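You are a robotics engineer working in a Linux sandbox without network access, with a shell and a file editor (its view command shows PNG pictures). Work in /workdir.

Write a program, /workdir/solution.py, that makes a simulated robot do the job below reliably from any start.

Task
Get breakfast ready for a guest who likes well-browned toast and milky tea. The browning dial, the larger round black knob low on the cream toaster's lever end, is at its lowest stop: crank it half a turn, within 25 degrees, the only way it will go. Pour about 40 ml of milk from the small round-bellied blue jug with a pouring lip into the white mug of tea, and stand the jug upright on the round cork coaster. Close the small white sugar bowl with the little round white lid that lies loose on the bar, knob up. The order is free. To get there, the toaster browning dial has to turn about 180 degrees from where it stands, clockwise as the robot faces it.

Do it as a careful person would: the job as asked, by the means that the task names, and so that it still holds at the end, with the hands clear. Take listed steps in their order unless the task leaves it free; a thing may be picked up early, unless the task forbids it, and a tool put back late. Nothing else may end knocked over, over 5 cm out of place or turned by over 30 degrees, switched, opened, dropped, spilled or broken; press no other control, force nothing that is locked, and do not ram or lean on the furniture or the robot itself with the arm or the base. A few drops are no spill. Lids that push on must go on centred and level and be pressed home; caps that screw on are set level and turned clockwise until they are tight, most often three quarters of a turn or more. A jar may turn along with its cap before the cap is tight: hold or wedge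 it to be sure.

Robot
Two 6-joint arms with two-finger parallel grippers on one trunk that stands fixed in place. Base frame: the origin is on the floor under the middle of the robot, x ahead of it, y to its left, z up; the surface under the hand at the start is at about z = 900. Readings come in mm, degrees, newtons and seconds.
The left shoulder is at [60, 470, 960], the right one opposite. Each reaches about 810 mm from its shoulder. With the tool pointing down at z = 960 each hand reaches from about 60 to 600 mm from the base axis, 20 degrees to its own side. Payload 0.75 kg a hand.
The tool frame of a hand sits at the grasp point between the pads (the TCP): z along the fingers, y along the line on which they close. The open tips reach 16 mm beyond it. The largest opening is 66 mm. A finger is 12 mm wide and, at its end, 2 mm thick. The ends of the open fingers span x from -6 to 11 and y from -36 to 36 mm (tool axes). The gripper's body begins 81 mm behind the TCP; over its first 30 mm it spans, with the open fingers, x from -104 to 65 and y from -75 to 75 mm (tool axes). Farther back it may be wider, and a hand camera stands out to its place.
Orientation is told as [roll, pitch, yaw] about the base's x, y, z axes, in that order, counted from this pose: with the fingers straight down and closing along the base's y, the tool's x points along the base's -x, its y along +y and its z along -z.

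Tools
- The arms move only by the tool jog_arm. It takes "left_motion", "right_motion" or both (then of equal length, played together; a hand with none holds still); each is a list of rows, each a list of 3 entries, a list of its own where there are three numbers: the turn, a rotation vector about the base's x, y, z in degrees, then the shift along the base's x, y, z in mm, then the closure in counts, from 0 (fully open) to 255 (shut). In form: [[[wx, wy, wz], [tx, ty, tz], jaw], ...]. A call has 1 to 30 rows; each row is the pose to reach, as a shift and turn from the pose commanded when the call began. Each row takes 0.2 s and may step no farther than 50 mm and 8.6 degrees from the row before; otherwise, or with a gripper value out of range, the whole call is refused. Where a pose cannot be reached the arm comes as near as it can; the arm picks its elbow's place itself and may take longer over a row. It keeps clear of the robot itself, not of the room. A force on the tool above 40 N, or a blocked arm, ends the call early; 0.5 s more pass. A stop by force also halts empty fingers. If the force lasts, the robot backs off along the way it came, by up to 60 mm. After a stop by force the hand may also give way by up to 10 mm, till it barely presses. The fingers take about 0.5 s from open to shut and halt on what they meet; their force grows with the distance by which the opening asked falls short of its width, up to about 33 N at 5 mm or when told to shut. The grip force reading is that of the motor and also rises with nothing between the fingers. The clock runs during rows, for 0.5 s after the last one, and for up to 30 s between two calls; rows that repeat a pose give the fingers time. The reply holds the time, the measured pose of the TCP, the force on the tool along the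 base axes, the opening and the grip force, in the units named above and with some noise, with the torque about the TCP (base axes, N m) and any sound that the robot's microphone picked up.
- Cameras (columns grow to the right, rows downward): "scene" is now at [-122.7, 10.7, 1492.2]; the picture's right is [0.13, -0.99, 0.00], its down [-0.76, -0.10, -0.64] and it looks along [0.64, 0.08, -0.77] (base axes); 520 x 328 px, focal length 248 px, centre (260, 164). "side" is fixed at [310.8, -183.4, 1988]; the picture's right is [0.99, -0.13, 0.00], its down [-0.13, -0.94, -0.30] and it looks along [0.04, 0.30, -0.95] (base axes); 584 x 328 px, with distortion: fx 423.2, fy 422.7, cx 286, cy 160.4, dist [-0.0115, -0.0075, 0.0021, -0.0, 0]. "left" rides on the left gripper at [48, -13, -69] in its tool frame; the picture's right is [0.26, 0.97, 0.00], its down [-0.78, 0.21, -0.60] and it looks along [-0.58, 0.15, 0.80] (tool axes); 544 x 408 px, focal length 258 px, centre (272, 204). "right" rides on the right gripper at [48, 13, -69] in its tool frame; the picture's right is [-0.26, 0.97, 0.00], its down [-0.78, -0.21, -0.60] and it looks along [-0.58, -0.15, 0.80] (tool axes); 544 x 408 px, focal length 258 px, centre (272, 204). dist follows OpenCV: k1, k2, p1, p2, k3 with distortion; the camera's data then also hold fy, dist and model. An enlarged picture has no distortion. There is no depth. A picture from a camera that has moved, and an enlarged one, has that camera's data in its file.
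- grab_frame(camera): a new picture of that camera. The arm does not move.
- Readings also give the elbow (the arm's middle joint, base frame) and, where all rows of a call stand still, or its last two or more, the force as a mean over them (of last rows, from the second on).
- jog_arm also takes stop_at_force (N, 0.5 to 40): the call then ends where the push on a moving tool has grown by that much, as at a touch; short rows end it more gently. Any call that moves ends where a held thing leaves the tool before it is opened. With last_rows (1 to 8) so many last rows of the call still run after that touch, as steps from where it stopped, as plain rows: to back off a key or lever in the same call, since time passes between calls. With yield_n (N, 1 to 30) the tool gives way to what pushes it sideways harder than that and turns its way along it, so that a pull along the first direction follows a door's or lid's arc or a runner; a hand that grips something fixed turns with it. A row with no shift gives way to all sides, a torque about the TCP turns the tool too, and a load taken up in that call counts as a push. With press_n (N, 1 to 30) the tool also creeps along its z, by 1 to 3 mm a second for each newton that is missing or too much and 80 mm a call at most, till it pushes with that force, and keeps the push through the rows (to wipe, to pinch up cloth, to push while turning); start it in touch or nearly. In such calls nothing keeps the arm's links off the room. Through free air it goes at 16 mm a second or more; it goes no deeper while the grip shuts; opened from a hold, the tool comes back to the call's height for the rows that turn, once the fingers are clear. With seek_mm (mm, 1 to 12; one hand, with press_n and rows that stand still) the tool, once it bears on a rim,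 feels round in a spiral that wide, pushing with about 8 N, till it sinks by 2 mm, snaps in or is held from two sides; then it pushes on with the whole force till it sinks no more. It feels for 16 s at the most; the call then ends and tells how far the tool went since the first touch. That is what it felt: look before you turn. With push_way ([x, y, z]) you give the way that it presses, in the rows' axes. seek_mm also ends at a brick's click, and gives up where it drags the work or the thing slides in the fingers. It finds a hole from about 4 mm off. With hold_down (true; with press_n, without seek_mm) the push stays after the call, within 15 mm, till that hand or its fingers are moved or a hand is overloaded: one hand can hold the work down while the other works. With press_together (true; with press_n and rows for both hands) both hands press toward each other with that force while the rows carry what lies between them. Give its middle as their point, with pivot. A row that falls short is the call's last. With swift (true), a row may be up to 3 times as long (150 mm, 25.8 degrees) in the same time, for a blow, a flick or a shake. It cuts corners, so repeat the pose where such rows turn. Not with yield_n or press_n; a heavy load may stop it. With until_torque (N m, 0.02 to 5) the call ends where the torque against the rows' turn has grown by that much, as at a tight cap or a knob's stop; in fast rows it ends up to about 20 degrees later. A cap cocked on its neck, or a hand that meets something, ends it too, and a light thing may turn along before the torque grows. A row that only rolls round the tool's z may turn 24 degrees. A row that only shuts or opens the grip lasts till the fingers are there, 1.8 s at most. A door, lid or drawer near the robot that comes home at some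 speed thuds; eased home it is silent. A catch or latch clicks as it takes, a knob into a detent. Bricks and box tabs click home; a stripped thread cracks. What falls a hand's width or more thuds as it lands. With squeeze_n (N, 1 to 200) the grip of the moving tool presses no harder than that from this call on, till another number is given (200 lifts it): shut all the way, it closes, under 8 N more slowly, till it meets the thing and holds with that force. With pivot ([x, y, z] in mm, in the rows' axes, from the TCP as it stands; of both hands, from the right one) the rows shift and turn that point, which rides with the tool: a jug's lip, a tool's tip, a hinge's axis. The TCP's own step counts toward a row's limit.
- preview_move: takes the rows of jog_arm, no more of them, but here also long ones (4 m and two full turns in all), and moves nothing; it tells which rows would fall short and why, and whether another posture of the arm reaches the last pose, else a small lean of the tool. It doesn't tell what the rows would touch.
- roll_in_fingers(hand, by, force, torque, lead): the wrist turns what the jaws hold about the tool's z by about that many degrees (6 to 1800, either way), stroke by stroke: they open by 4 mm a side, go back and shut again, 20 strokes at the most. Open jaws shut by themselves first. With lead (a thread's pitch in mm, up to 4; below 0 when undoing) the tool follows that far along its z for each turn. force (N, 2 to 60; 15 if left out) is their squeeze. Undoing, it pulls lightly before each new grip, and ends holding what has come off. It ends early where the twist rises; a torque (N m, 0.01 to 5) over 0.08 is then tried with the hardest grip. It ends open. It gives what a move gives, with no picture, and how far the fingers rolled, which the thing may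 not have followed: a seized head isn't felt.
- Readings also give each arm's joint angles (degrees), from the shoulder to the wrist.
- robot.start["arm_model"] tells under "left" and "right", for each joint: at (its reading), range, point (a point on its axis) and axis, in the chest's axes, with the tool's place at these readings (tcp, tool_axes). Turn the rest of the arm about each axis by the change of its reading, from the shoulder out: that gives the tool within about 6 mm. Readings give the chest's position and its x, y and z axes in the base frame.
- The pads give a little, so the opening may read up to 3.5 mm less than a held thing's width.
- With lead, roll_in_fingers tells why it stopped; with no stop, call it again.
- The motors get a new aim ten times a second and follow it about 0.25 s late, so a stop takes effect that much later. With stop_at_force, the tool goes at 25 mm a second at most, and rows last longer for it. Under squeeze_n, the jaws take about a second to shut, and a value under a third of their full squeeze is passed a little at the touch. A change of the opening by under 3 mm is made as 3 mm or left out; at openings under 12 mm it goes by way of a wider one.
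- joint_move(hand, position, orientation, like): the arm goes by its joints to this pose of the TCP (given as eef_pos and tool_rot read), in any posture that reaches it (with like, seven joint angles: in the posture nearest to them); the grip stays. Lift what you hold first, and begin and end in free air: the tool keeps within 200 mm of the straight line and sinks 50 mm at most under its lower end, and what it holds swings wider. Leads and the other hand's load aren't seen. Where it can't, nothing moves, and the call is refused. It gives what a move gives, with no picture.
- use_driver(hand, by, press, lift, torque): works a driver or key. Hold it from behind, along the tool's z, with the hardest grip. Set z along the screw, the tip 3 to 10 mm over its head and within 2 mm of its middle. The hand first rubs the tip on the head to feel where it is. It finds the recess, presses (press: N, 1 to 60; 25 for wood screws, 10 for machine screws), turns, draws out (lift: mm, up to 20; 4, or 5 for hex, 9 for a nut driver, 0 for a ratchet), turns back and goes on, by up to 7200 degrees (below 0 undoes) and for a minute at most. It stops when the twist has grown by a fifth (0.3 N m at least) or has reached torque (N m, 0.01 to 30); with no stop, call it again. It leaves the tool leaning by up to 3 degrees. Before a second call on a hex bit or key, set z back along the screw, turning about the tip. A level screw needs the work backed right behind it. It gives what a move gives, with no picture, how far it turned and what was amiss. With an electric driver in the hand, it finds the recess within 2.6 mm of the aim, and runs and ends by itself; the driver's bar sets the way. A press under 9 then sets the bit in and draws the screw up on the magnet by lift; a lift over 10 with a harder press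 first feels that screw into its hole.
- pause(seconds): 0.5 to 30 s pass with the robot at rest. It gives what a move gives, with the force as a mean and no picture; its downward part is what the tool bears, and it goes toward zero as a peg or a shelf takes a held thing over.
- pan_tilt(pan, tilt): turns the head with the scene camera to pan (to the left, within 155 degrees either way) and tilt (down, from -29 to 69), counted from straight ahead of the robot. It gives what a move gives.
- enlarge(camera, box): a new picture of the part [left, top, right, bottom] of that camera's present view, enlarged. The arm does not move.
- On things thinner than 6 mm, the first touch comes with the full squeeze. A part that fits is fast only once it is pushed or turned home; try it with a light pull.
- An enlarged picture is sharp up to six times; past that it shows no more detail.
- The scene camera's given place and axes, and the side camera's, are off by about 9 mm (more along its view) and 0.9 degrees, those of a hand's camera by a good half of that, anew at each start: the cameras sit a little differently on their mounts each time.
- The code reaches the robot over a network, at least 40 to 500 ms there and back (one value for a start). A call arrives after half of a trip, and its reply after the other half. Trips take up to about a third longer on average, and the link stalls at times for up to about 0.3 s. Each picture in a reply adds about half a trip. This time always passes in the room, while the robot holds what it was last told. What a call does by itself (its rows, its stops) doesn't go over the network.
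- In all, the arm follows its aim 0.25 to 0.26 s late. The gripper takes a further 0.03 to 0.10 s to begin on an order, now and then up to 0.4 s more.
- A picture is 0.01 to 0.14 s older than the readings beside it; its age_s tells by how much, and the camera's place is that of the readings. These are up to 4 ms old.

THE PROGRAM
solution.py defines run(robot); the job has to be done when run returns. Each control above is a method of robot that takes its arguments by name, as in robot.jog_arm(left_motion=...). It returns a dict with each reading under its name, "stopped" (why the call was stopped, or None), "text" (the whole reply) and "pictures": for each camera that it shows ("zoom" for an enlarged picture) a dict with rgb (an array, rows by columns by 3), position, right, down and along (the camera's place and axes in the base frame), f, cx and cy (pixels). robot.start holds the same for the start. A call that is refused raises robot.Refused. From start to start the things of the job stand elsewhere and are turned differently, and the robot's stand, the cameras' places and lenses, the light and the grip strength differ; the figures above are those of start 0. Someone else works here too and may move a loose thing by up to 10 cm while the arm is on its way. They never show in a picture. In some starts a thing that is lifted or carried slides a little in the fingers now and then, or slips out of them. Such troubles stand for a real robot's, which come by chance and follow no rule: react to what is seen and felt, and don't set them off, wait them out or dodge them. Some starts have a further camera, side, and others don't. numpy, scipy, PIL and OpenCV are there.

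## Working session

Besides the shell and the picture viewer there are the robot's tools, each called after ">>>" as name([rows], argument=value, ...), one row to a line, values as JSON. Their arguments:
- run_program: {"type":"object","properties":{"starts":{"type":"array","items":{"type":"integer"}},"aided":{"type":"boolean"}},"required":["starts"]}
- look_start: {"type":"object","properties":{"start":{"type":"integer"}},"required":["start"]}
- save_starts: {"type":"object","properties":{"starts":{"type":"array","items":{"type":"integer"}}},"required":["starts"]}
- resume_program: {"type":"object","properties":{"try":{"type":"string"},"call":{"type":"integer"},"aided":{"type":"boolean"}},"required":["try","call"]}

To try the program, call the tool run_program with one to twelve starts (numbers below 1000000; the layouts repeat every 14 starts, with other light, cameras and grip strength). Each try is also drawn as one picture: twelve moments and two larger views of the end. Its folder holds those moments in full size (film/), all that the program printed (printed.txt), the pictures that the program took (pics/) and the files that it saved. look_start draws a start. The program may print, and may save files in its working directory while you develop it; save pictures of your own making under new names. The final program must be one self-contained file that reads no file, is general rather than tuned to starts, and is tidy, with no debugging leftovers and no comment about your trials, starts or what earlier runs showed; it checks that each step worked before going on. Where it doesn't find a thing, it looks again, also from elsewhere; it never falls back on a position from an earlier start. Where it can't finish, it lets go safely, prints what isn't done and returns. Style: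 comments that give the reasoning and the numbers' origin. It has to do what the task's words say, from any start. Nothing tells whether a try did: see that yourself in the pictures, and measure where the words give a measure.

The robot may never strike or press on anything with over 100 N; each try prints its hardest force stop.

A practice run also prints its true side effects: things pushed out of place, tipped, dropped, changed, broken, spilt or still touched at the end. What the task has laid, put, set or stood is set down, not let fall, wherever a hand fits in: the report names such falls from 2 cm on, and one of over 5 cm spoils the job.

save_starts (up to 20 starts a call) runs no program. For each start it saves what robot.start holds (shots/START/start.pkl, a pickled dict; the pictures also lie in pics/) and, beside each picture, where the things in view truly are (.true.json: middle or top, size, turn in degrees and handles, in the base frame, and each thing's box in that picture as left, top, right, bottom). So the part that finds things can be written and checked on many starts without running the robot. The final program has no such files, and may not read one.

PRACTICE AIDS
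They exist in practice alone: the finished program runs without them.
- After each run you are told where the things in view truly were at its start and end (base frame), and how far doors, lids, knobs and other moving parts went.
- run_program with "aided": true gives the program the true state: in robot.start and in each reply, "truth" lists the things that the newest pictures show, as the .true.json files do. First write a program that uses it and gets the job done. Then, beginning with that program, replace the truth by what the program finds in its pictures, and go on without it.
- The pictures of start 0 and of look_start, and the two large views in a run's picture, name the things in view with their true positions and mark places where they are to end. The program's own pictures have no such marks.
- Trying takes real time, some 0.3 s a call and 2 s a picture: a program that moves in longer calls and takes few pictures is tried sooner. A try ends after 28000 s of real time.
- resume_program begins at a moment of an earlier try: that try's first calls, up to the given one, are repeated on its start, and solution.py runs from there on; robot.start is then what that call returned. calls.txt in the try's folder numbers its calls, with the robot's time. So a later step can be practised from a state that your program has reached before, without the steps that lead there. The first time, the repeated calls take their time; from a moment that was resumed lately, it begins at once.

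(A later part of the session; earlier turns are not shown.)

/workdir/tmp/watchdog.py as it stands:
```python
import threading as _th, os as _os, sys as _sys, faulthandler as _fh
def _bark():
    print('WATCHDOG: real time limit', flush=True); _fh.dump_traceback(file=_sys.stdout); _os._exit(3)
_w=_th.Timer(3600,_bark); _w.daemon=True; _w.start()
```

```bash
cd /workdir && ls && wc -l src/* && cat build.sh && cat src/a_geometry.py src/b_shapes.py
```

```text
__pycache__
build.sh
old
pics
runs
shots
solution.py
src
start0
tmp
  144 src/a_geometry.py
  177 src/b_shapes.py
  186 src/c_fit.py
  283 src/d_arm.py
  104 src/e_things.py
  318 src/f_bar.py
  298 src/g_milk.py
  101 src/h_dial.py
   78 src/i_lid.py
   29 src/z_run.py
 1718 total
#!/bin/bash
# dev build: ./build.sh [tmp/xN.py]     final build: ./build.sh final
cd /workdir
if [ "$1" = final ]; then cat src/*.py > solution.py; else cat tmp/watchdog.py src/*.py tmp/dbg.py tmp/dev.py "$@" > solution.py; fi; python3 -m py_compile solution.py
"""Breakfast: turn up the toaster, pour milk into the tea, close the sugar bowl.

Each thing is known by its shape. The head camera finds it, and the hand's
camera fits that shape again close up, which also tells how far the hand truly
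is from where the motors say. Every step is judged by a new look, and the next
one is planned from what that look shows.

Lengths are in mm, angles in degrees; a pose is a 4 x 4 matrix in the base frame.
"""
from contextlib import suppress
from functools import cached_property

import cv2
import numpy as np
from scipy.interpolate import CubicSpline, PchipInterpolator
from scipy.spatial.transform import Rotation

inv, norm = np.linalg.inv, np.linalg.norm

COUNTER = 900.0  # height of the bar, from the robot's description


class Trouble(Exception):
    """A step did not work out; the text says what was seen or felt."""


# ---------------------------------------------------------------- geometry
# These helpers also take arrays of angles and stacks of poses.

def unit(v):
    v = np.asarray(v, float)
    return v / np.maximum(norm(v, axis=-1, keepdims=True), 1e-9)


def wrap(angle):
    return (angle + 180) % 360 - 180


def bearing(v):
    return np.degrees(np.arctan2(v[..., 1], v[..., 0]))


def shift(x, y, z):
    place = np.stack(np.broadcast_arrays(x, y, z), -1)
    pose = np.tile(np.eye(4), place.shape[:-1] + (1, 1))
    pose[..., :3, 3] = place
    return pose


def turn(i, j, angle):
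    """The turn that takes axis i toward axis j."""
    angle = np.radians(angle)
    pose = np.tile(np.eye(4), np.shape(angle) + (1, 1))
    pose[..., i, i] = pose[..., j, j] = np.cos(angle)
    pose[..., j, i], pose[..., i, j] = np.sin(angle), -np.sin(angle)
    return pose


def rx(angle):
    return turn(1, 2, angle)


def ry(angle):
    return turn(2, 0, angle)


def rz(angle):
    return turn(0, 1, angle)


def origin(pose):
    return pose[..., :3, 3]


def rotate(pose, vectors):
    return np.asarray(vectors, float) @ np.swapaxes(pose[..., :3, :3], -1, -2)


def apply(pose, points):
    """A point, or rows of points, of the pose's own frame in the outer frame."""
    moved = rotate(pose, points)
    return moved + (origin(pose) if np.ndim(points) == 1 else origin(pose)[..., None, :])


def nudge(pose, step):
    """The pose after a step: shift and rotation vector about its own origin."""
    step = np.asarray(step, float)
    spin = Rotation.from_rotvec(step[..., 3:].reshape(-1, 3), degrees=True).as_matrix()
    spun = spin.reshape(step.shape[:-1] + (3, 3)) @ pose[..., :3, :3]
    moved = shift(*np.moveaxis(origin(pose) + step[..., :3], -1, 0))
    moved[..., :3, :3] = spun
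    return moved


def step_between(start, end):
    """The step that nudges start onto end."""
    spin = end[..., :3, :3] @ np.swapaxes(start[..., :3, :3], -1, -2)
    spin = Rotation.from_matrix(spin.reshape(-1, 3, 3)).as_rotvec(degrees=True)
    offset = origin(end) - origin(start)
    return np.concatenate([offset, spin.reshape(offset.shape)], -1)


def lever(arm):
    """Turns a step about one point into the same step about a point `arm` away."""
    matrix = np.eye(6)
    matrix[:3, 3:] = np.radians(np.cross(np.eye(3), arm)).T
    return matrix


def straight(start, end, count):
    return nudge(start, np.linspace(0, 1, count)[:, None] * step_between(start, end))


def heading(pose):
    return bearing(pose[..., :3, 0])


def lean(pose):
    return np.degrees(np.arccos(np.clip(pose[..., 2, 2], -1, 1)))


def standing(pose, height):
    """The same place and heading, but upright and at that height."""
    return shift(pose[0, 3], pose[1, 3], height) @ rz(heading(pose))


def pointing(azimuth, dip):
    """Fingers toward azimuth and `dip` below level, the hand's camera under them."""
    return rz(azimuth) @ ry(90 + np.asarray(dip))


def spread(*sigmas):
    """Covariance of independent errors."""
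    return np.diag(np.square(sigmas, dtype=float))


def grid(*axes):
    return np.stack(np.meshgrid(*axes, indexing="ij"), -1).reshape(-1, len(axes)).astype(float)


def around_zero(reach, step):
    return np.arange(-int(reach / step), int(reach / step) + 1) * step


# ------------------------------------------------------------------ shapes
# A shape tells which edges it shows to an eye: points on them, their outward
# normals, and which of them have the background on the outer side. Its tint is
# the way in which it differs from that background (lighter, bluer, greener).

def smoothed(points, pieces, kind):
    points = np.asarray(points, float)
    knots = np.r_[0, np.cumsum(norm(np.diff(points, axis=0), axis=1) ** 0.7)]
    places = np.arange((len(points) - 1) * pieces + 1) / pieces
    return kind(knots, points)(np.interp(places, np.arange(len(points)), knots))


class Turned:
    """A body turned about z, perhaps with a handle toward +x and a lip toward -x.

    profile: (radius, height) up the outside and down the inside.
    handle: (x, height) along its middle; tube: its half thickness and half width.
    lip: how far it stands out, its angular half width, the height where it begins.
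    """

    FINE = 4  # cells per mm in the tables that tell inside from outside

    def __init__(self, profile, tint, handle=None, tube=None, lip=None):
        self.tint, self.tube, self.lip = unit(tint), tube, lip
        profile = smoothed(profile, 5, PchipInterpolator)
        self.radius, self.height = profile.max(0)
        self.middle = np.array([0, 0, self.height / 2])
        r, z = profile.T[..., None]
        a = np.radians(np.arange(0, 361, 5))
        r = r + self.bulge(a, z)
        self.skins = [np.stack([r * np.cos(a), r * np.sin(a), z + 0 * a], -1)]
        self.section = np.zeros((150 * self.FINE, 100 * self.FINE), np.uint8)
        closed = np.r_[profile, [[0, profile[-1, 1]], [0, profile[0, 1]]]]
        cv2.fillPoly(self.section, [np.int32(closed * self.FINE * 16)], 1, shift=4)
        if handle:
            line = smoothed(handle, 8, CubicSpline)
            middle = np.insert(line, 1, 0, axis=1)[:, None]
            across = np.cross([0, -1, 0], unit(np.gradient(middle, axis=0)))
            a = np.radians(np.arange(0, 361, 20))[:, None]
            self.skins.append(middle + across * tube[0] * np.cos(a) - np.array([0, tube[1], 0]) * np.sin(a))
            drawn = cv2.polylines(np.ones_like(self.section), [np.int32(line * self.FINE * 16)], False, 0, shift=4)
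            self.from_handle = cv2.distanceTransform(drawn, cv2.DIST_L2, 5) / self.FINE
        self.normals = [unit(np.cross(np.gradient(s, axis=1), np.gradient(s, axis=0))) for s in self.skins]
        self.parts = [s[::3, ::2].reshape(-1, 3) for s in self.skins]

    def bulge(self, angle, z):
        if not self.lip:
            return 0 * angle * z
        size, width, begin = self.lip
        aside = wrap(np.degrees(angle) - 180)
        rise = np.clip((z - begin) / (self.height - begin), 0, 1.2)
        return size * np.exp(-(aside / width) ** 2) * rise ** 1.2

    def inside(self, points):
        x, y, z = np.moveaxis(points, -1, 0)
        r = np.hypot(x, y) - self.bulge(np.arctan2(y, x), z)
        rows, columns = self.section.shape
        row, at_r, at_x = (np.clip(v * self.FINE + 0.5, 0, n - 1).astype(int)
                           for v, n in ((z, rows), (r, columns), (x, columns)))
        hit = self.section[row, at_r] > 0
        if self.tube:
            hit |= np.hypot(self.from_handle[row, at_x] / self.tube[0], y / self.tube[1]) < 1
        return hit & (z >= 0)

    def edges(self, eye, gap):
        # An edge lies wherever the skin turns away from the eye.
        found = []
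        for skin, normal in zip(self.skins, self.normals):
            facing = np.sum(normal * (skin - eye), -1)
            both = np.dstack([skin, normal])
            for di, dj in ((1, 0), (0, 1)):
                here, there = facing[:len(facing) - di, :facing.shape[1] - dj], facing[di:, dj:]
                i, j = np.nonzero(here * there < 0)
                share = (here[i, j] / (here[i, j] - there[i, j]))[:, None]
                found.append(both[i, j] * (1 - share) + both[i + di, j + dj] * share)
        found = np.vstack(found)
        _, sparse = np.unique(np.round(found[:, :3] / gap) @ [1, 1e3, 1e6], return_index=True)
        points, normals = found[sparse, :3], unit(found[sparse, 3:])
        rays = unit(eye - points) * np.r_[0.5, 2:130:2][:, None, None]
        seen = ~self.inside(points + 0.7 * normals + rays).any(0)
        outer = ~self.inside(points + 1.2 * normals - rays).any(0)
        return points[seen], normals[seen], outer[seen]


class Lines:
    """Straight edges, each as its two ends and a direction out of the thing."""

    def __init__(self, lines, tint):
        self.tint, self.lines = unit(tint), np.array(lines, float)

    def edges(self, eye, gap):
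        points, normals = [], []
        for start, end, out in self.lines:
            count = int(norm(end - start) / gap) + 1
            along = start + (end - start) * (np.arange(count)[:, None] + 0.5) / count
            normal = unit(np.cross(end - start, along - eye))
            points.append(along)
            normals.append(normal * np.sign(normal @ out)[:, None])
        points = np.vstack(points)
        return points, np.vstack(normals), np.ones(len(points), bool)


class Silhouettes:
    """The outer edges of several shapes of one tint, each with its pose."""

    def __init__(self, middle, *members):
        self.members, self.tint, self.middle = members, members[0][0].tint, np.array(middle, float)

    def edges(self, eye, gap):
        found = []
        for shape, pose in self.members:
            points, normals, outer = shape.edges(apply(inv(pose), eye), 0.7 * gap)
            found.append((apply(pose, points[outer]), rotate(pose, normals[outer]), outer[outer]))
        return [np.concatenate(column) for column in zip(*found)]


# The crockery's measures are those of its outlines in calibrated pictures.
WHITE, BLUE, CORK, BLACK = (1, 0.7, 0), (0, 1, 0), (1, -0.5, 0), (-1, 0, 0)
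JUG_PROFILE = [
    (20, 0), (26.4, 0), (27.8, 1.5), (31.1, 10.9), (34.4, 21.2), (37.3, 35), (36.1, 46.9), (32.5, 62.2),
    (30.2, 73.2), (29.2, 81.6), (29.8, 91), (31, 98.4), (30.6, 99.4), (29.4, 100), (28.3, 99.4), (27.8, 98.2),
    (26.6, 91), (25.8, 82), (26.3, 73), (28.2, 62), (32.3, 46.9), (34.4, 34), (31.8, 21), (24, 5)]
MUG_PROFILE = [
    (25, 0), (32.7, 0), (36.3, 2), (37.6, 5.6), (38.4, 45), (39.1, 85), (39.2, 93), (38.3, 94.2), (36.7, 95),
    (35.8, 94.3), (35.1, 93), (34.1, 85), (33.7, 45), (33, 10)]
JUG = Turned(JUG_PROFILE, BLUE, tube=(4.1, 6.5), lip=(8.4, 19.7, 67.6), handle=[
    (27.6, 75.3), (35.3, 83.2), (46.1, 87.7), (65, 79.9), (71, 62.5), (62.9, 44.9), (50, 32.1), (33, 23.4)])
MUG = Turned(MUG_PROFILE, WHITE, tube=(4.5, 7.5), handle=[
    (37.9, 72.6), (44.6, 79), (53.7, 80.4), (66.7, 69.6), (70, 53.6), (64.1, 38.5), (52.2, 23.8), (36, 17.5)])
BOWL = Turned([
    (20, 0), (28.4, 0), (28.6, 0.9), (29.5, 4.2), (35, 12), (42.4, 23.1), (44.4, 33.7), (41.8, 45.7),
    (38.9, 54.8), (37.9, 58.2), (38.8, 63.3), (38.3, 64.3), (36.4, 65), (35.2, 64), (34.4, 62.5), (33.9, 58.1),
    (36.4, 53.3), (40, 40)], WHITE)
LID = Turned([
    (28, 0), (32.2, 0), (33, 1), (33, 6), (34, 7), (38.3, 7), (38.9, 8.6), (38.3, 10.3), (30.1, 13.5),
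    (18.1, 17.3), (8.2, 19.5), (5.9, 20.6), (5.1, 23.7), (7.5, 26.6), (9.8, 30.5), (8.4, 34.5), (5.1, 36),
    (0, 36)], WHITE)
SEAT = 58.0  # height of the lid's underside when its brim lies on the bowl's rim
COASTER = Turned([(40, 0), (49, 0), (50, 1), (50, 5), (49, 6), (40, 6)], CORK)


# The toaster is known by the black parts of its lever end: dial, cancel button,
# the lever's slot and the plinth. The origin is on the bar below the dial, in
# the plane of that end; x goes into the toaster.
DIAL_HEIGHT, DIAL_RADIUS, DIAL_DEPTH = 38.0, 11.8, 9.8
DIAL = Turned([(9, 0), (11.5, 0), (DIAL_RADIUS, 0.3), (11.4, 5), (11.1, 8.6), (9.9, DIAL_DEPTH), (0, DIAL_DEPTH)], BLACK)
BUTTON = Turned([(3, 0), (6, 0), (6.3, 0.3), (6.3, 3), (5.1, 4.2), (0, 4.2)], BLACK)
PANEL = Silhouettes(
    (0, 20, 50), (DIAL, shift(0, 0, DIAL_HEIGHT) @ ry(-90)), (BUTTON, shift(0, 60, 38.5) @ ry(-90)),
    (Lines([[(-0.7, 33.7, 73), (-0.7, 33.7, 120), (0, 1, 0)], [(-0.7, 26.3, 73), (-0.7, 26.3, 120), (0, -1, 0)],
            [(-0.7, 27.3, 72.8), (-0.7, 32.7, 72.8), (0, 0, -1)], [(0, -10, 16.6), (0, 70, 16.6), (0, 0, 1)]], BLACK),
     np.eye(4)))


def finger_points(points, width):
    """Both fingers' points in the tool frame; y is given from the pad outward."""
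    return [(np.array(points, float) + [0, width / 2, 0]) * [1, side, 1] for side in (1, -1)]


def finger_edges(width):
    """The outline of the fingers' front halves, measured like the crockery."""
    ends = [(8.6, 2, 16), (15.7, 16.5, -18), (7.6, -0.1, 16), (-0.1, -0.1, 16.2), (-1.1, -0.1, 16.2), (-23, 6, -45)]
    lines = []
    for side, p in zip((1, -1), finger_points(ends, width)):
        lines += [(p[0], p[1], (1, side, 0)), (p[2], p[3], (0, -side, 1)), (p[4], p[5], (-1, -side, 0))]
    return Lines(lines, BLACK)


def finger_parts(width):
    """Convex pieces that cover the fingers: the blades and their roots."""
    blade = [(9, 0, 16), (9, 2, 16), (-1, 0, 16), (-1, 2, 16), (22, 5, -45), (22, 28, -45), (-23, 6, -45),
             (-23, 28, -45)]
    root = [(16, 3, -18), (16, 16, -18), (29, 5, -37), (29, 24, -37), (30, 6, -52), (30, 26, -52), (-26, 7, -55),
            (-26, 30, -55), (10, 7, -70), (10, 30, -70), (-26, 9, -85), (-26, 30, -85)]
    return finger_points(blade, width) + finger_points(root, width)
```

```bash
cd /workdir && cat src/c_fit.py src/d_arm.py
```

```text
# ------------------------------------------------ fitting shapes to pictures

def camera_pose(data):
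    pose = shift(*data["position"])
    pose[:3, :3] = np.transpose([data["right"], data["down"], data["along"]])
    return pose


class Picture:
    """A picture, its camera's pose, and a mask of what is not to be looked at."""

    def __init__(self, data, pose):
        self.rgb, self.pose = np.asarray(data["rgb"]), pose
        self.f, self.centre = data["f"], np.array([data["cx"], data["cy"]])
        self.size = np.array(self.rgb.shape[1::-1])
        # Differences of logarithms don't depend on brightness or colour cast.
        red, green, blue = cv2.split(np.log(cv2.GaussianBlur(np.float32(self.rgb), (0, 0), 0.8) + 20))
        self.tones = np.dstack([(red + green + blue) / 3, 1.5 * (blue - red), 1.5 * (green - (red + blue) / 2)])
        self.hidden = np.ones(self.rgb.shape[:2], np.uint8)
        self.hidden[3:-3, 3:-3] = 0
        self.gradients = {}

    @property
    def eye(self):
        return origin(self.pose)

    def project(self, points):
        local = apply(inv(self.pose), points)
        depth = np.maximum(local[..., 2], 1)
        return self.centre + self.f * local[..., :2] / depth[..., None], depth

    def hide(self, pose, parts):
        for part in parts:
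            pixels, depth = self.project(apply(pose, part))
            if np.any(depth > 3):
                hull = cv2.convexHull(np.int32(np.clip(pixels[depth > 3], -2e4, 2e4)))
                cv2.fillConvexPoly(self.hidden, hull, 1)
                cv2.polylines(self.hidden, [hull], True, 1, 6)
        self.gradients = {}

    def shows(self, pixels):
        u, v = np.moveaxis(np.clip(pixels, 0, self.size - 1).astype(int), -1, 0)
        return self.hidden[v, u] == 0

    def sample(self, pixels):
        return cv2.remap(self.tones, np.float32(pixels - 0.5), None, cv2.INTER_LINEAR,
                         borderMode=cv2.BORDER_REPLICATE)

    def outline(self, shape, pose, gap=2.0):
        """The shape's edges: points, normals in the picture, and which are outer."""
        points, normals, outer = shape.edges(apply(inv(pose), self.eye), gap)
        return apply(pose, points), unit(rotate(inv(self.pose) @ pose, normals)[:, :2]), outer

    def slopes(self, coarse):
        """The tones' gradients along the columns and rows, at 1/coarse the size."""
        if coarse not in self.gradients:
            tones = self.tones
            if coarse > 1:
                tones = cv2.resize(cv2.GaussianBlur(tones, (0, 0), 0.7 * coarse), None, fx=1 / coarse, fy=1 / coarse,
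                                   interpolation=cv2.INTER_AREA)
            slopes = np.dstack(np.gradient(tones, axis=(1, 0)))
            slopes[cv2.resize(self.hidden, tones.shape[1::-1], interpolation=cv2.INTER_NEAREST) > 0] = 0
            slopes[[0, -1]] = slopes[:, [0, -1]] = 0
            self.gradients[coarse] = slopes
        return self.gradients[coarse]


def tint_bonus(change, tint):
    """1 for an edge whose inner side has the thing's tint, down to 0.1 for the reverse."""
    return 0.55 + 0.45 * np.clip(2 * unit(change) @ tint, -1, 1)


def rate(picture, shape, pose, offsets, step):
    """For each offset, the share of the shape's edges that have a match within about `step`."""
    points, normals, outer = picture.outline(shape, pose, max(3.0, step))
    local = apply(inv(picture.pose), points)
    coarse = max(1, round(0.7 * step * picture.f / max(np.median(local[:, 2]), 20)))
    slopes = picture.slopes(coarse)
    offsets, score = rotate(inv(picture.pose), offsets), 0
    for point, (nu, nv), is_outer in zip(local, normals, outer):
        moved = point + offsets
        pixels = (picture.centre + picture.f * moved[:, :2] / np.maximum(moved[:, 2:], 1)) / coarse
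        u, v = np.clip(pixels, 0, np.array(slopes.shape[1::-1]) - 1).astype(int).T
        du, dv = np.split(slopes[v, u], 2, axis=1)
        across, along = -(nu * du + nv * dv), nu * dv - nv * du
        power = np.sum(across ** 2, 1)
        match = power / (power + 4 * np.sum(along ** 2, 1) + 0.03 ** 2)  # 0.03: well over the grain
        score = score + (match * tint_bonus(across, shape.tint) if is_outer else match)
    return score / len(points)


def nearest_edges(picture, pixels, normals, outer, tint, reach):
    """Pixels to the best edge along each normal, and how clear that edge is (0 to 1)."""
    step = max(0.5, reach / 16)
    offsets = around_zero(reach + step, step)
    lines = pixels[:, None] + offsets[:, None] * normals[:, None]
    aside = 1.5 * normals[:, None, ::-1] * [-1, 1]
    tones = sum(picture.sample(lines + k * aside) for k in (-1, 0, 1)) / 3
    change, offsets = (tones[:, :-2] - tones[:, 2:]) / (2 * step), offsets[1:-1]
    strength = norm(change, axis=-1) * np.where(outer[:, None], tint_bonus(change, tint), 1)
    before, here, after = strength[:, :-2], strength[:, 1:-1], strength[:, 2:]
    offsets, peak = offsets[1:-1], (here >= before) & (here > after)
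    best = np.argmax(peak * np.sqrt(here) * np.exp(-0.8 * (offsets / reach) ** 2), 1)
    before, here, after, peak = (a[np.arange(len(best)), best] for a in (before, here, after, peak))
    fine = np.clip(0.5 * (before - after) / np.minimum(before - 2 * here + after, -1e-9), -0.5, 0.5)
    return offsets[best] + step * fine, peak * np.clip((here - 0.008) / 0.03, 0, 1)


def evidence(picture, shape, pose):
    """Edges that have a match count for the pose, those in view without one against it."""
    points, normals, outer = picture.outline(shape, pose)
    pixels, depth = picture.project(points)
    scale = picture.f / np.median(depth)
    miss, clear = nearest_edges(picture, pixels, normals, outer, shape.tint, max(2, 2.5 * scale))
    return np.sum((np.sqrt(clear) * np.exp(-(miss / scale / 1.3) ** 2) - 0.4) * picture.shows(pixels))


class Fit:
    """A shape's pose in a picture, pulled from `start` onto the nearest edges.

    prior, cov: the pose that was expected and its uncertainty. `quality` is the
    share of the edges in view that match within 0.6 mm, `seen` the share in view.
    """

    def __init__(self, picture, shape, start, prior, cov, reaches=(5, 4, 3, 2, 1.5, 1, 1)):
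        self.pose, self.cov, self.quality, self.seen = start, cov, 0.0, 0.0
        weight = inv(cov)
        for reach in reaches:
            points, normals, outer = picture.outline(shape, self.pose)
            pixels, depth = picture.project(points)
            shown = picture.shows(pixels)
            if shown.sum() < 12:
                self.quality = 0.0
                break
            points, normals, outer, pixels, depth = (a[shown] for a in (points, normals, outer, pixels, depth))
            # How many pixels each edge point moves along its normal per mm of the thing.
            slant = np.sum(normals * (pixels - picture.centre), 1)
            gain = rotate(picture.pose, np.c_[picture.f * normals, -slant]) / depth[:, None]
            scale = norm(gain, axis=1)
            miss, clear = nearest_edges(picture, pixels, normals, outer, shape.tint, max(2, reach * np.median(scale)))
            miss, gain = miss / scale, gain / scale[:, None]
            slope = np.c_[gain, np.radians(np.cross(points - origin(self.pose), gain))]
            pull, step = weight @ step_between(self.pose, prior), np.zeros(6)
            for width in reach / np.array([2, 3, 4, 4]):
                # Stray edges count for little; neighbours share their errors, hence the 4.
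                trust = clear / (1 + ((miss - slope @ step) / width) ** 2) ** 2 / max(width, 0.5) ** 2 / 4
                self.cov = inv((slope.T * trust) @ slope + weight)
                step = self.cov @ ((slope.T * trust) @ miss + pull)
            self.pose, self.seen = nudge(self.pose, step), shown.mean()
            self.quality = np.mean(clear * (abs(miss - slope @ step) < 0.6))
        self.step = step_between(prior, self.pose)
        self.surprise = np.sqrt(self.step @ weight @ self.step)  # in standard deviations

    def merit(self):
        return self.quality * np.sqrt(self.seen) - 0.004 * self.surprise ** 2


def peaks(places, scores, count, apart):
    """Indices of the best scores whose places lie at least `apart` from each other."""
    scores, best = scores.copy(), []
    for _ in range(count):
        best.append(int(scores.argmax()))
        scores[norm(places - places[best[-1]], axis=1) < apart] = -np.inf
    return best


def locate(picture, shape, prior, cov):
    """The best fit within three standard deviations of the prior pose."""
    middle = apply(prior, shape.middle)
    to_middle = lever(middle - origin(prior))
    place_cov = (to_middle @ cov @ to_middle.T)[:3, :3]
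    ray = unit(middle - picture.eye)
    side = unit(np.cross(ray, picture.pose[:3, 1]))
    axes = np.array([side, np.cross(ray, side), ray])
    reach = np.minimum(3 * np.sqrt(np.diag(axes @ place_cov @ axes.T)), 60)
    starts = [prior]
    if reach.max() > 5:
        in_depth = max(3, 0.025 * norm(middle - picture.eye))  # changes the apparent size by 2.5 %
        offsets = grid(*map(around_zero, reach, (2, 2, in_depth))) @ axes
        scores = rate(picture, shape, prior, offsets, 2)
        # Give each offset the turn that most likely comes with it.
        likely = cov @ to_middle[:3].T @ inv(place_cov)
        starts += [nudge(prior, likely @ offsets[i]) for i in peaks(offsets, scores, 3, 6)]
    return max((Fit(picture, shape, start, prior, cov) for start in starts), key=Fit.merit)


# -------------------------------------------------------------------- arms
# Lengths, the upper arm's bend and the ranges (less a few degrees) are those of
# robot.start["arm_model"], with the left arm's readings mirrored onto the right.

UPPER_ARM, FOREARM, HAND, BEND = 305.9, 300.0, 199.7, 11.23
LOWEST, HIGHEST = np.array([[-175, -104, 2, -175, -105, -175], [175, 70, 178, 175, 126, 175.0]])
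STRETCH = UPPER_ARM + FOREARM - 4  # farther out the elbow is too straight to steer by
DOWN = ry(180)  # the pose from which roll, pitch and yaw are counted
OPEN, AJAR, SHUT = 0, 100, 255  # jaw counts; ajar is 40 mm

# Spheres (x, y, z, radius) in the tool frame that cover the open hand: fingers,
# slide rail, the camera, the bracket opposite it, and the motors up to the wrist.
HAND_SPHERES = np.array(
    [(x, side * y, z, r) for side in (1, -1) for x, y, z, r in [
        (4, 34, 12, 5), (2, 38, -2, 9), (0, 43, -20, 16), (3, 48, -46, 26), (-6, 50, -72, 20),
        (-6, 70, -95, 18), (-6, 35, -97, 22), (54, 14, -79, 15)]]
    + [(25, 0, -100, 25), (-45, 0, -112, 25), (-82, 0, -105, 30), (0, 0, -125, 38), (0, 0, -165, 36),
       (0, 0, -200, 38)], float)


class Arm:
    """One arm: its kinematics, its true pose as far as known, and its moves.

    The true pose is the read one plus an error that a Kalman filter learns from
    pictures. Its state: six joint offsets, a shift against the head camera's
    map, and a step that holds only near the posture of the last look.
    """

    LOCAL = np.array([3, 3, 3, 0.8, 0.8, 0.8])  # what joint offsets leave unexplained

    def __init__(self, robot, side):
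        self.robot, self.side = robot, side
        self.outward = 1 if side == "left" else -1
        self.signs = np.array([-1, 1, 1, -1, 1, -1]) if side == "left" else np.ones(6)
        self.shoulder = shift(60, 470 * self.outward, 960)
        self.read(robot.start)
        self.aim, self.jaw, self.stopped = self.q, OPEN, False
        self.held, self.grip = None, None  # the thing in the fingers and its pose in the tool frame
        self.mount = inv(self.reading) @ camera_pose(robot.start["pictures"][side])  # the camera's given place
        self.camera = self.mount
        # Sized to the "some millimetres and 2 to 6 degrees" that the readings are off.
        self.state, self.last_look = np.zeros(15), self.q
        self.cov = spread(1.3, 1.3, 1.6, 2.6, 2.2, 2.6, 12, 10, 2, *self.LOCAL)

    # Kinematics

    def frames(self, q):
        """Each joint's frame, and last the tool's."""
        q = np.moveaxis(q, -1, 0)
        waist = self.shoulder @ rz(q[0])
        elbow = waist @ ry(q[1] + BEND) @ shift(0, 0, UPPER_ARM) @ ry(q[2] - BEND)
        forearm = elbow @ shift(0, 0, FOREARM) @ rz(q[3])
        wrist = forearm @ ry(q[4])
        return waist, waist, elbow, forearm, wrist, wrist, wrist @ rz(q[5]) @ shift(0, 0, HAND)

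    def forward(self, q):
        return self.frames(q)[-1]

    def wrist(self, pose):
        """The wrist's centre as seen from the shoulder."""
        return apply(pose, [0, 0, -HAND]) - origin(self.shoulder)

    def inverse(self, pose, bent):
        """Joint angles with the wrist bent down (1) or up (-1); out of reach, the nearest."""
        wrist = self.wrist(pose)
        span = np.clip(norm(wrist, axis=-1), 50, STRETCH)
        slope = np.degrees(np.arctan2(norm(wrist[..., :2], axis=-1), wrist[..., 2]))
        above, below = (np.degrees(np.arccos((a * a + span ** 2 - b * b) / (2 * a * span)))
                        for a, b in ((UPPER_ARM, FOREARM), (FOREARM, UPPER_ARM)))
        rest = ry(-slope - below) @ rz(-bearing(wrist)) @ pose
        return np.stack([bearing(wrist), slope - above - BEND, above + below + BEND, bearing(bent * rest[..., :2, 2]),
                         bent * lean(rest), bearing(bent * rest[..., 2, :2] * [-1, 1])], -1)

    def effect(self, q):
        """How the filter's state moves the tool at these joint angles."""
        *joints, tool = self.frames(q)
        columns = []
        for frame, axis in zip(joints, (2, 1, 1, 2, 1, 2)):
            axis = frame[..., :3, axis]
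            columns.append(np.concatenate([np.radians(np.cross(axis, origin(tool) - origin(frame))), axis], -1))
        same = np.broadcast_to(np.eye(6), q.shape[:-1] + (6, 6))
        return np.concatenate([np.stack(columns, -1), same[..., :3], same * self.nearness(q)[..., None, None]], -1)

    def nearness(self, q):
        apart = step_between(self.forward(self.last_look), self.forward(q)) / np.repeat([200, 50], 3)
        return np.exp(-np.sum(apart ** 2, -1))

    def true(self, q):
        return nudge(self.forward(q), self.effect(q) @ self.state)

    def solve(self, pose, bent=None):
        """The joint readings at which the tool truly has that pose."""
        bent = bent or self.bent
        q = self.inverse(pose, bent)
        for _ in range(2):
            q = self.inverse(nudge(pose, -self.effect(q) @ self.state), bent)
        return q

    def slack(self, q):
        """Room to the nearest limit: degrees to a joint's end or a straight wrist, or 2 mm of reach each."""
        reach = STRETCH - norm(self.wrist(self.forward(q)), axis=-1)
        return np.min([np.minimum(q - LOWEST, HIGHEST - q).min(-1), abs(q[..., 4]) - 8, reach / 2], 0)

    def raised(self, pose, height):
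        """The pose lifted to at least that height, and drawn in as far as the reach asks."""
        pose = shift(0, 0, max(0, height - pose[2, 3])) @ pose
        wrist = self.wrist(pose)
        most = np.sqrt(max((STRETCH - 15) ** 2 - wrist[2] ** 2, 1))
        return shift(*(wrist[:2] * min(0, most / norm(wrist[:2]) - 1)), 0) @ pose

    def sweep(self, start, end, count=40):
        """Poses from start to end on an arc about the shoulder; an upright load stays upright."""
        ends, rests = [], []
        for pose in (start, end):
            wrist, azimuth = self.wrist(pose), bearing(pose[:3, 2])
            ends.append([bearing(wrist), norm(wrist[:2]), wrist[2], wrap(azimuth - bearing(wrist))])
            rests.append(rz(-azimuth) @ shift(*-origin(pose)) @ pose)
        swing, out, up, aside = np.linspace(*ends, count).T
        return self.shoulder @ rz(swing) @ shift(out, 0, up) @ rz(aside) @ straight(*rests, count) @ shift(0, 0, HAND)

    def spheres(self, q, grip=None, load=()):
        """Centres and radii of spheres that cover hand, forearm and a load."""
        pose, elbow = self.true(q), origin(self.frames(q)[2])[..., None, :]
        hand = apply(pose, HAND_SPHERES[:, :3])
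        centres = [hand, elbow + (hand[..., -1:, :] - elbow) * np.linspace(0, 0.85, 6)[:, None]]
        radii = [HAND_SPHERES[:, 3], np.full(6, 38)]
        if len(load):
            centres.append(apply(pose @ grip, load[:, :3]))
            radii.append(load[:, 3])
        return np.concatenate(centres, -2), np.concatenate(radii)

    # Readings and pictures

    def read(self, reply):
        self.reading = shift(*reply[self.side + "_eef_pos"])
        self.reading[:3, :3] = Rotation.from_euler("xyz", reply[self.side + "_tool_rot"], degrees=True).as_matrix()
        self.reading = self.reading @ DOWN
        self.bent = 1 if reply[self.side + "_joint angles"][5] >= 0 else -1
        self.q = self.inverse(self.reading, self.bent)  # finer than the joint readings, which are rounded
        self.width = reply[self.side + "_width"]

    @property
    def pose(self):
        return self.true(self.q)

    def calibrate(self):
        """Finds the camera's place on the hand from where the open fingers show."""
        picture = Picture(self.robot.grab_frame(camera=self.side)["pictures"][self.side], self.camera)
        fingers, cov = finger_edges(self.width), spread(5, 5, 5, 0.35, 0.35, 0.35)
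        offsets = grid(*[around_zero(reach, 1.3) for reach in (16, 12, 16)])
        start = shift(*offsets[rate(picture, fingers, np.eye(4), offsets, 1.3).argmax()])
        fit = Fit(picture, fingers, start, np.eye(4), cov, reaches=(2, 1.5, 1, 1, 0.7, 0.7))
        if fit.quality > 0.5:
            self.camera = inv(fit.pose) @ self.camera
        return fit.quality > 0.5

    def picture(self):
        return self.placed(self.robot.grab_frame(camera=self.side)["pictures"][self.side])

    def placed(self, data):
        self.reading = camera_pose(data) @ inv(self.mount)  # the arm may have crept since its last reply
        self.q = self.inverse(self.reading, self.bent)
        self.refresh()
        picture = Picture(data, self.pose @ self.camera)
        picture.hide(self.pose, finger_parts(self.width))
        return picture

    def refresh(self):
        """Before a look: the local error has faded as the arm left the place where it was measured."""
        keep = np.r_[np.ones(9), np.full(6, self.nearness(self.q))]
        self.state, self.last_look = keep * self.state, self.q
        self.cov = keep[:, None] * self.cov * keep + np.diag((1 - keep ** 2) * np.r_[np.zeros(9), self.LOCAL ** 2])

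    def learn(self, fit, effect, cov):
        """Kalman update from a fit whose prior had covariance cov and depends so on the state."""
        gain = self.cov @ effect.T @ inv(cov)
        self.state = self.state + gain @ fit.step
        self.cov = self.cov - gain @ (cov - fit.cov) @ gain.T

    # Moves

    def call(self, command, aim, **arguments):
        try:
            reply = getattr(self.robot, command)(**arguments)
        except self.robot.Refused as refusal:
            raise Trouble(f"a move of the {self.side} arm was refused: {refusal}") from refusal
        self.read(reply)
        self.aim, self.stopped = (self.q, True) if reply["stopped"] else (aim, False)
        if self.stopped:
            raise Trouble(f"the {self.side} arm was stopped: {reply['stopped']}")

    def jump(self, q):
        """Goes by the joints, for long ways with an empty hand."""
        pose = self.forward(q)
        angles = Rotation.from_matrix((pose @ DOWN)[:3, :3]).as_euler("xyz", degrees=True)
        self.call("joint_move", q, hand=self.side, position=origin(pose).tolist(), orientation=angles.tolist(),
                  like=np.insert(q * self.signs, 2, 0).tolist())

    def send(self, aims):
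        for first in range(0, len(aims), 30):
            batch = np.array(aims[first:first + 30])
            steps = step_between(self.forward(self.aim), self.forward(batch))
            rows = [[step[3:].tolist(), step[:3].tolist(), int(self.jaw)] for step in steps]
            self.call("jog_arm", batch[-1], **{self.side + "_motion": rows})

    def trailing(self, q):
        """The least and most by which friction leaves each joint's reading beyond its aim.

        Measured in slow moves to and fro; the shoulder trails the more, the
        farther out it has to lift the hand and the heavier the load is.
        """
        out = norm((apply(self.forward(q), [0, 0, -120]) - origin(self.shoulder))[:2])
        sag = 0.003 * out * (self.held.mass if self.held else 0)
        return (np.array([-0.2, -0.3 + 0.001 * out + sag, -0.15, -0.25, -0.15, -0.2]),
                np.array([0.2, -0.45 + 0.0063 * out + sag, 0.8, 0.25, 0.4, 0.2]))

    def follow(self, path, pace=15.0):
        """Leads the readings along a path of joint angles at about `pace` mm a row."""
        if self.stopped:  # rows count from the aim, which is unknown after a stop: set a new one
            self.jump(self.q - np.mean(self.trailing(self.q), 0))
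        path = np.vstack([self.q, path])
        poses = self.forward(path)
        steps = step_between(poses[:-1], poses[1:])
        # A degree counts as 6 mm, which is about the ratio of a row's two limits.
        length = np.cumsum(np.r_[0, np.maximum(norm(steps[:, :3], axis=1), 6 * norm(steps[:, 3:], axis=1)) + 1e-6])
        count = int(length[-1] / pace) + (3 if length[-1] > pace else 1)
        speed = np.minimum(np.minimum(np.arange(count), np.arange(count)[::-1]) + 1, 3)  # eases in and out
        places = np.cumsum(speed) / speed.sum() * length[-1]
        path = np.transpose([np.interp(places, length, joint) for joint in path.T])
        lag, last, aims = self.q - self.aim, self.q, []
        least, most = self.trailing(self.q)
        under, over = np.minimum(lag - least, 0), np.maximum(lag - most, 0)  # a load adds its own share
        for q in path:
            # A joint that turns back has to be led across its whole band of friction.
            least, most = self.trailing(q)
            lag = np.clip(lag - 6 * (q - last), least + under, most + over)
            aims.append(np.clip(q - lag, LOWEST, HIGHEST))
            last = q
        self.send(aims)

    def glide(self, pose, pace=15.0):
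        """Moves the tool in a straight line."""
        self.follow(self.solve(straight(self.pose, pose, 12)[1:]), pace)

    def settle(self, pose, point=(0, 0, 0), within=1.0):
        """Brings a point that rides on the tool to where it belongs at that pose.

        The big joints stick and slip by 2 to 3 mm at the hand, so the rest is
        made up with the wrist alone, for under a degree of lean.
        """
        for _ in range(5):
            wrist = apply(self.pose, [0, 0, -HAND])
            have, want = apply(self.pose, point) - wrist, apply(pose, point) - wrist
            spin = np.degrees(np.cross(unit(have), unit(want)))
            if norm(self.wrist(self.pose) - self.wrist(pose)) > 3.5 * within:
                self.follow(self.solve(pose))
            elif np.radians(norm(spin)) * norm(have) > within:
                turned = nudge(self.reading @ shift(0, 0, -HAND), np.r_[0, 0, 0, spin]) @ shift(0, 0, HAND)
                self.follow(self.inverse(turned, self.bent))
            else:
                break

    def touch_down(self, pose):
        """Lowers the load to that tool pose, and on until something holds the tool up.

        The arm gives about 1 mm per newton, so this presses only lightly.
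        """
        for depth in (5, 10, 15, 20):
            self.glide(shift(0, 0, -depth) @ pose, 4)
            if self.pose[2, 3] > pose[2, 3] - depth + 3:
                break
        self.send([self.q - np.clip(self.q - self.aim, *self.trailing(self.q))])  # stops pressing

    def set_jaw(self, jaw):
        self.jaw = jaw
        self.send([self.aim] * 3)

    def back_off(self, distance=70):
        """Back and up at 38 degrees, which clears handles, rims and the toaster's lever."""
        way = pointing(bearing(self.pose[:3, 2]), 38)[:3, 2]
        self.glide(self.raised(shift(*(-distance * way)) @ self.pose, 0), 10)
```

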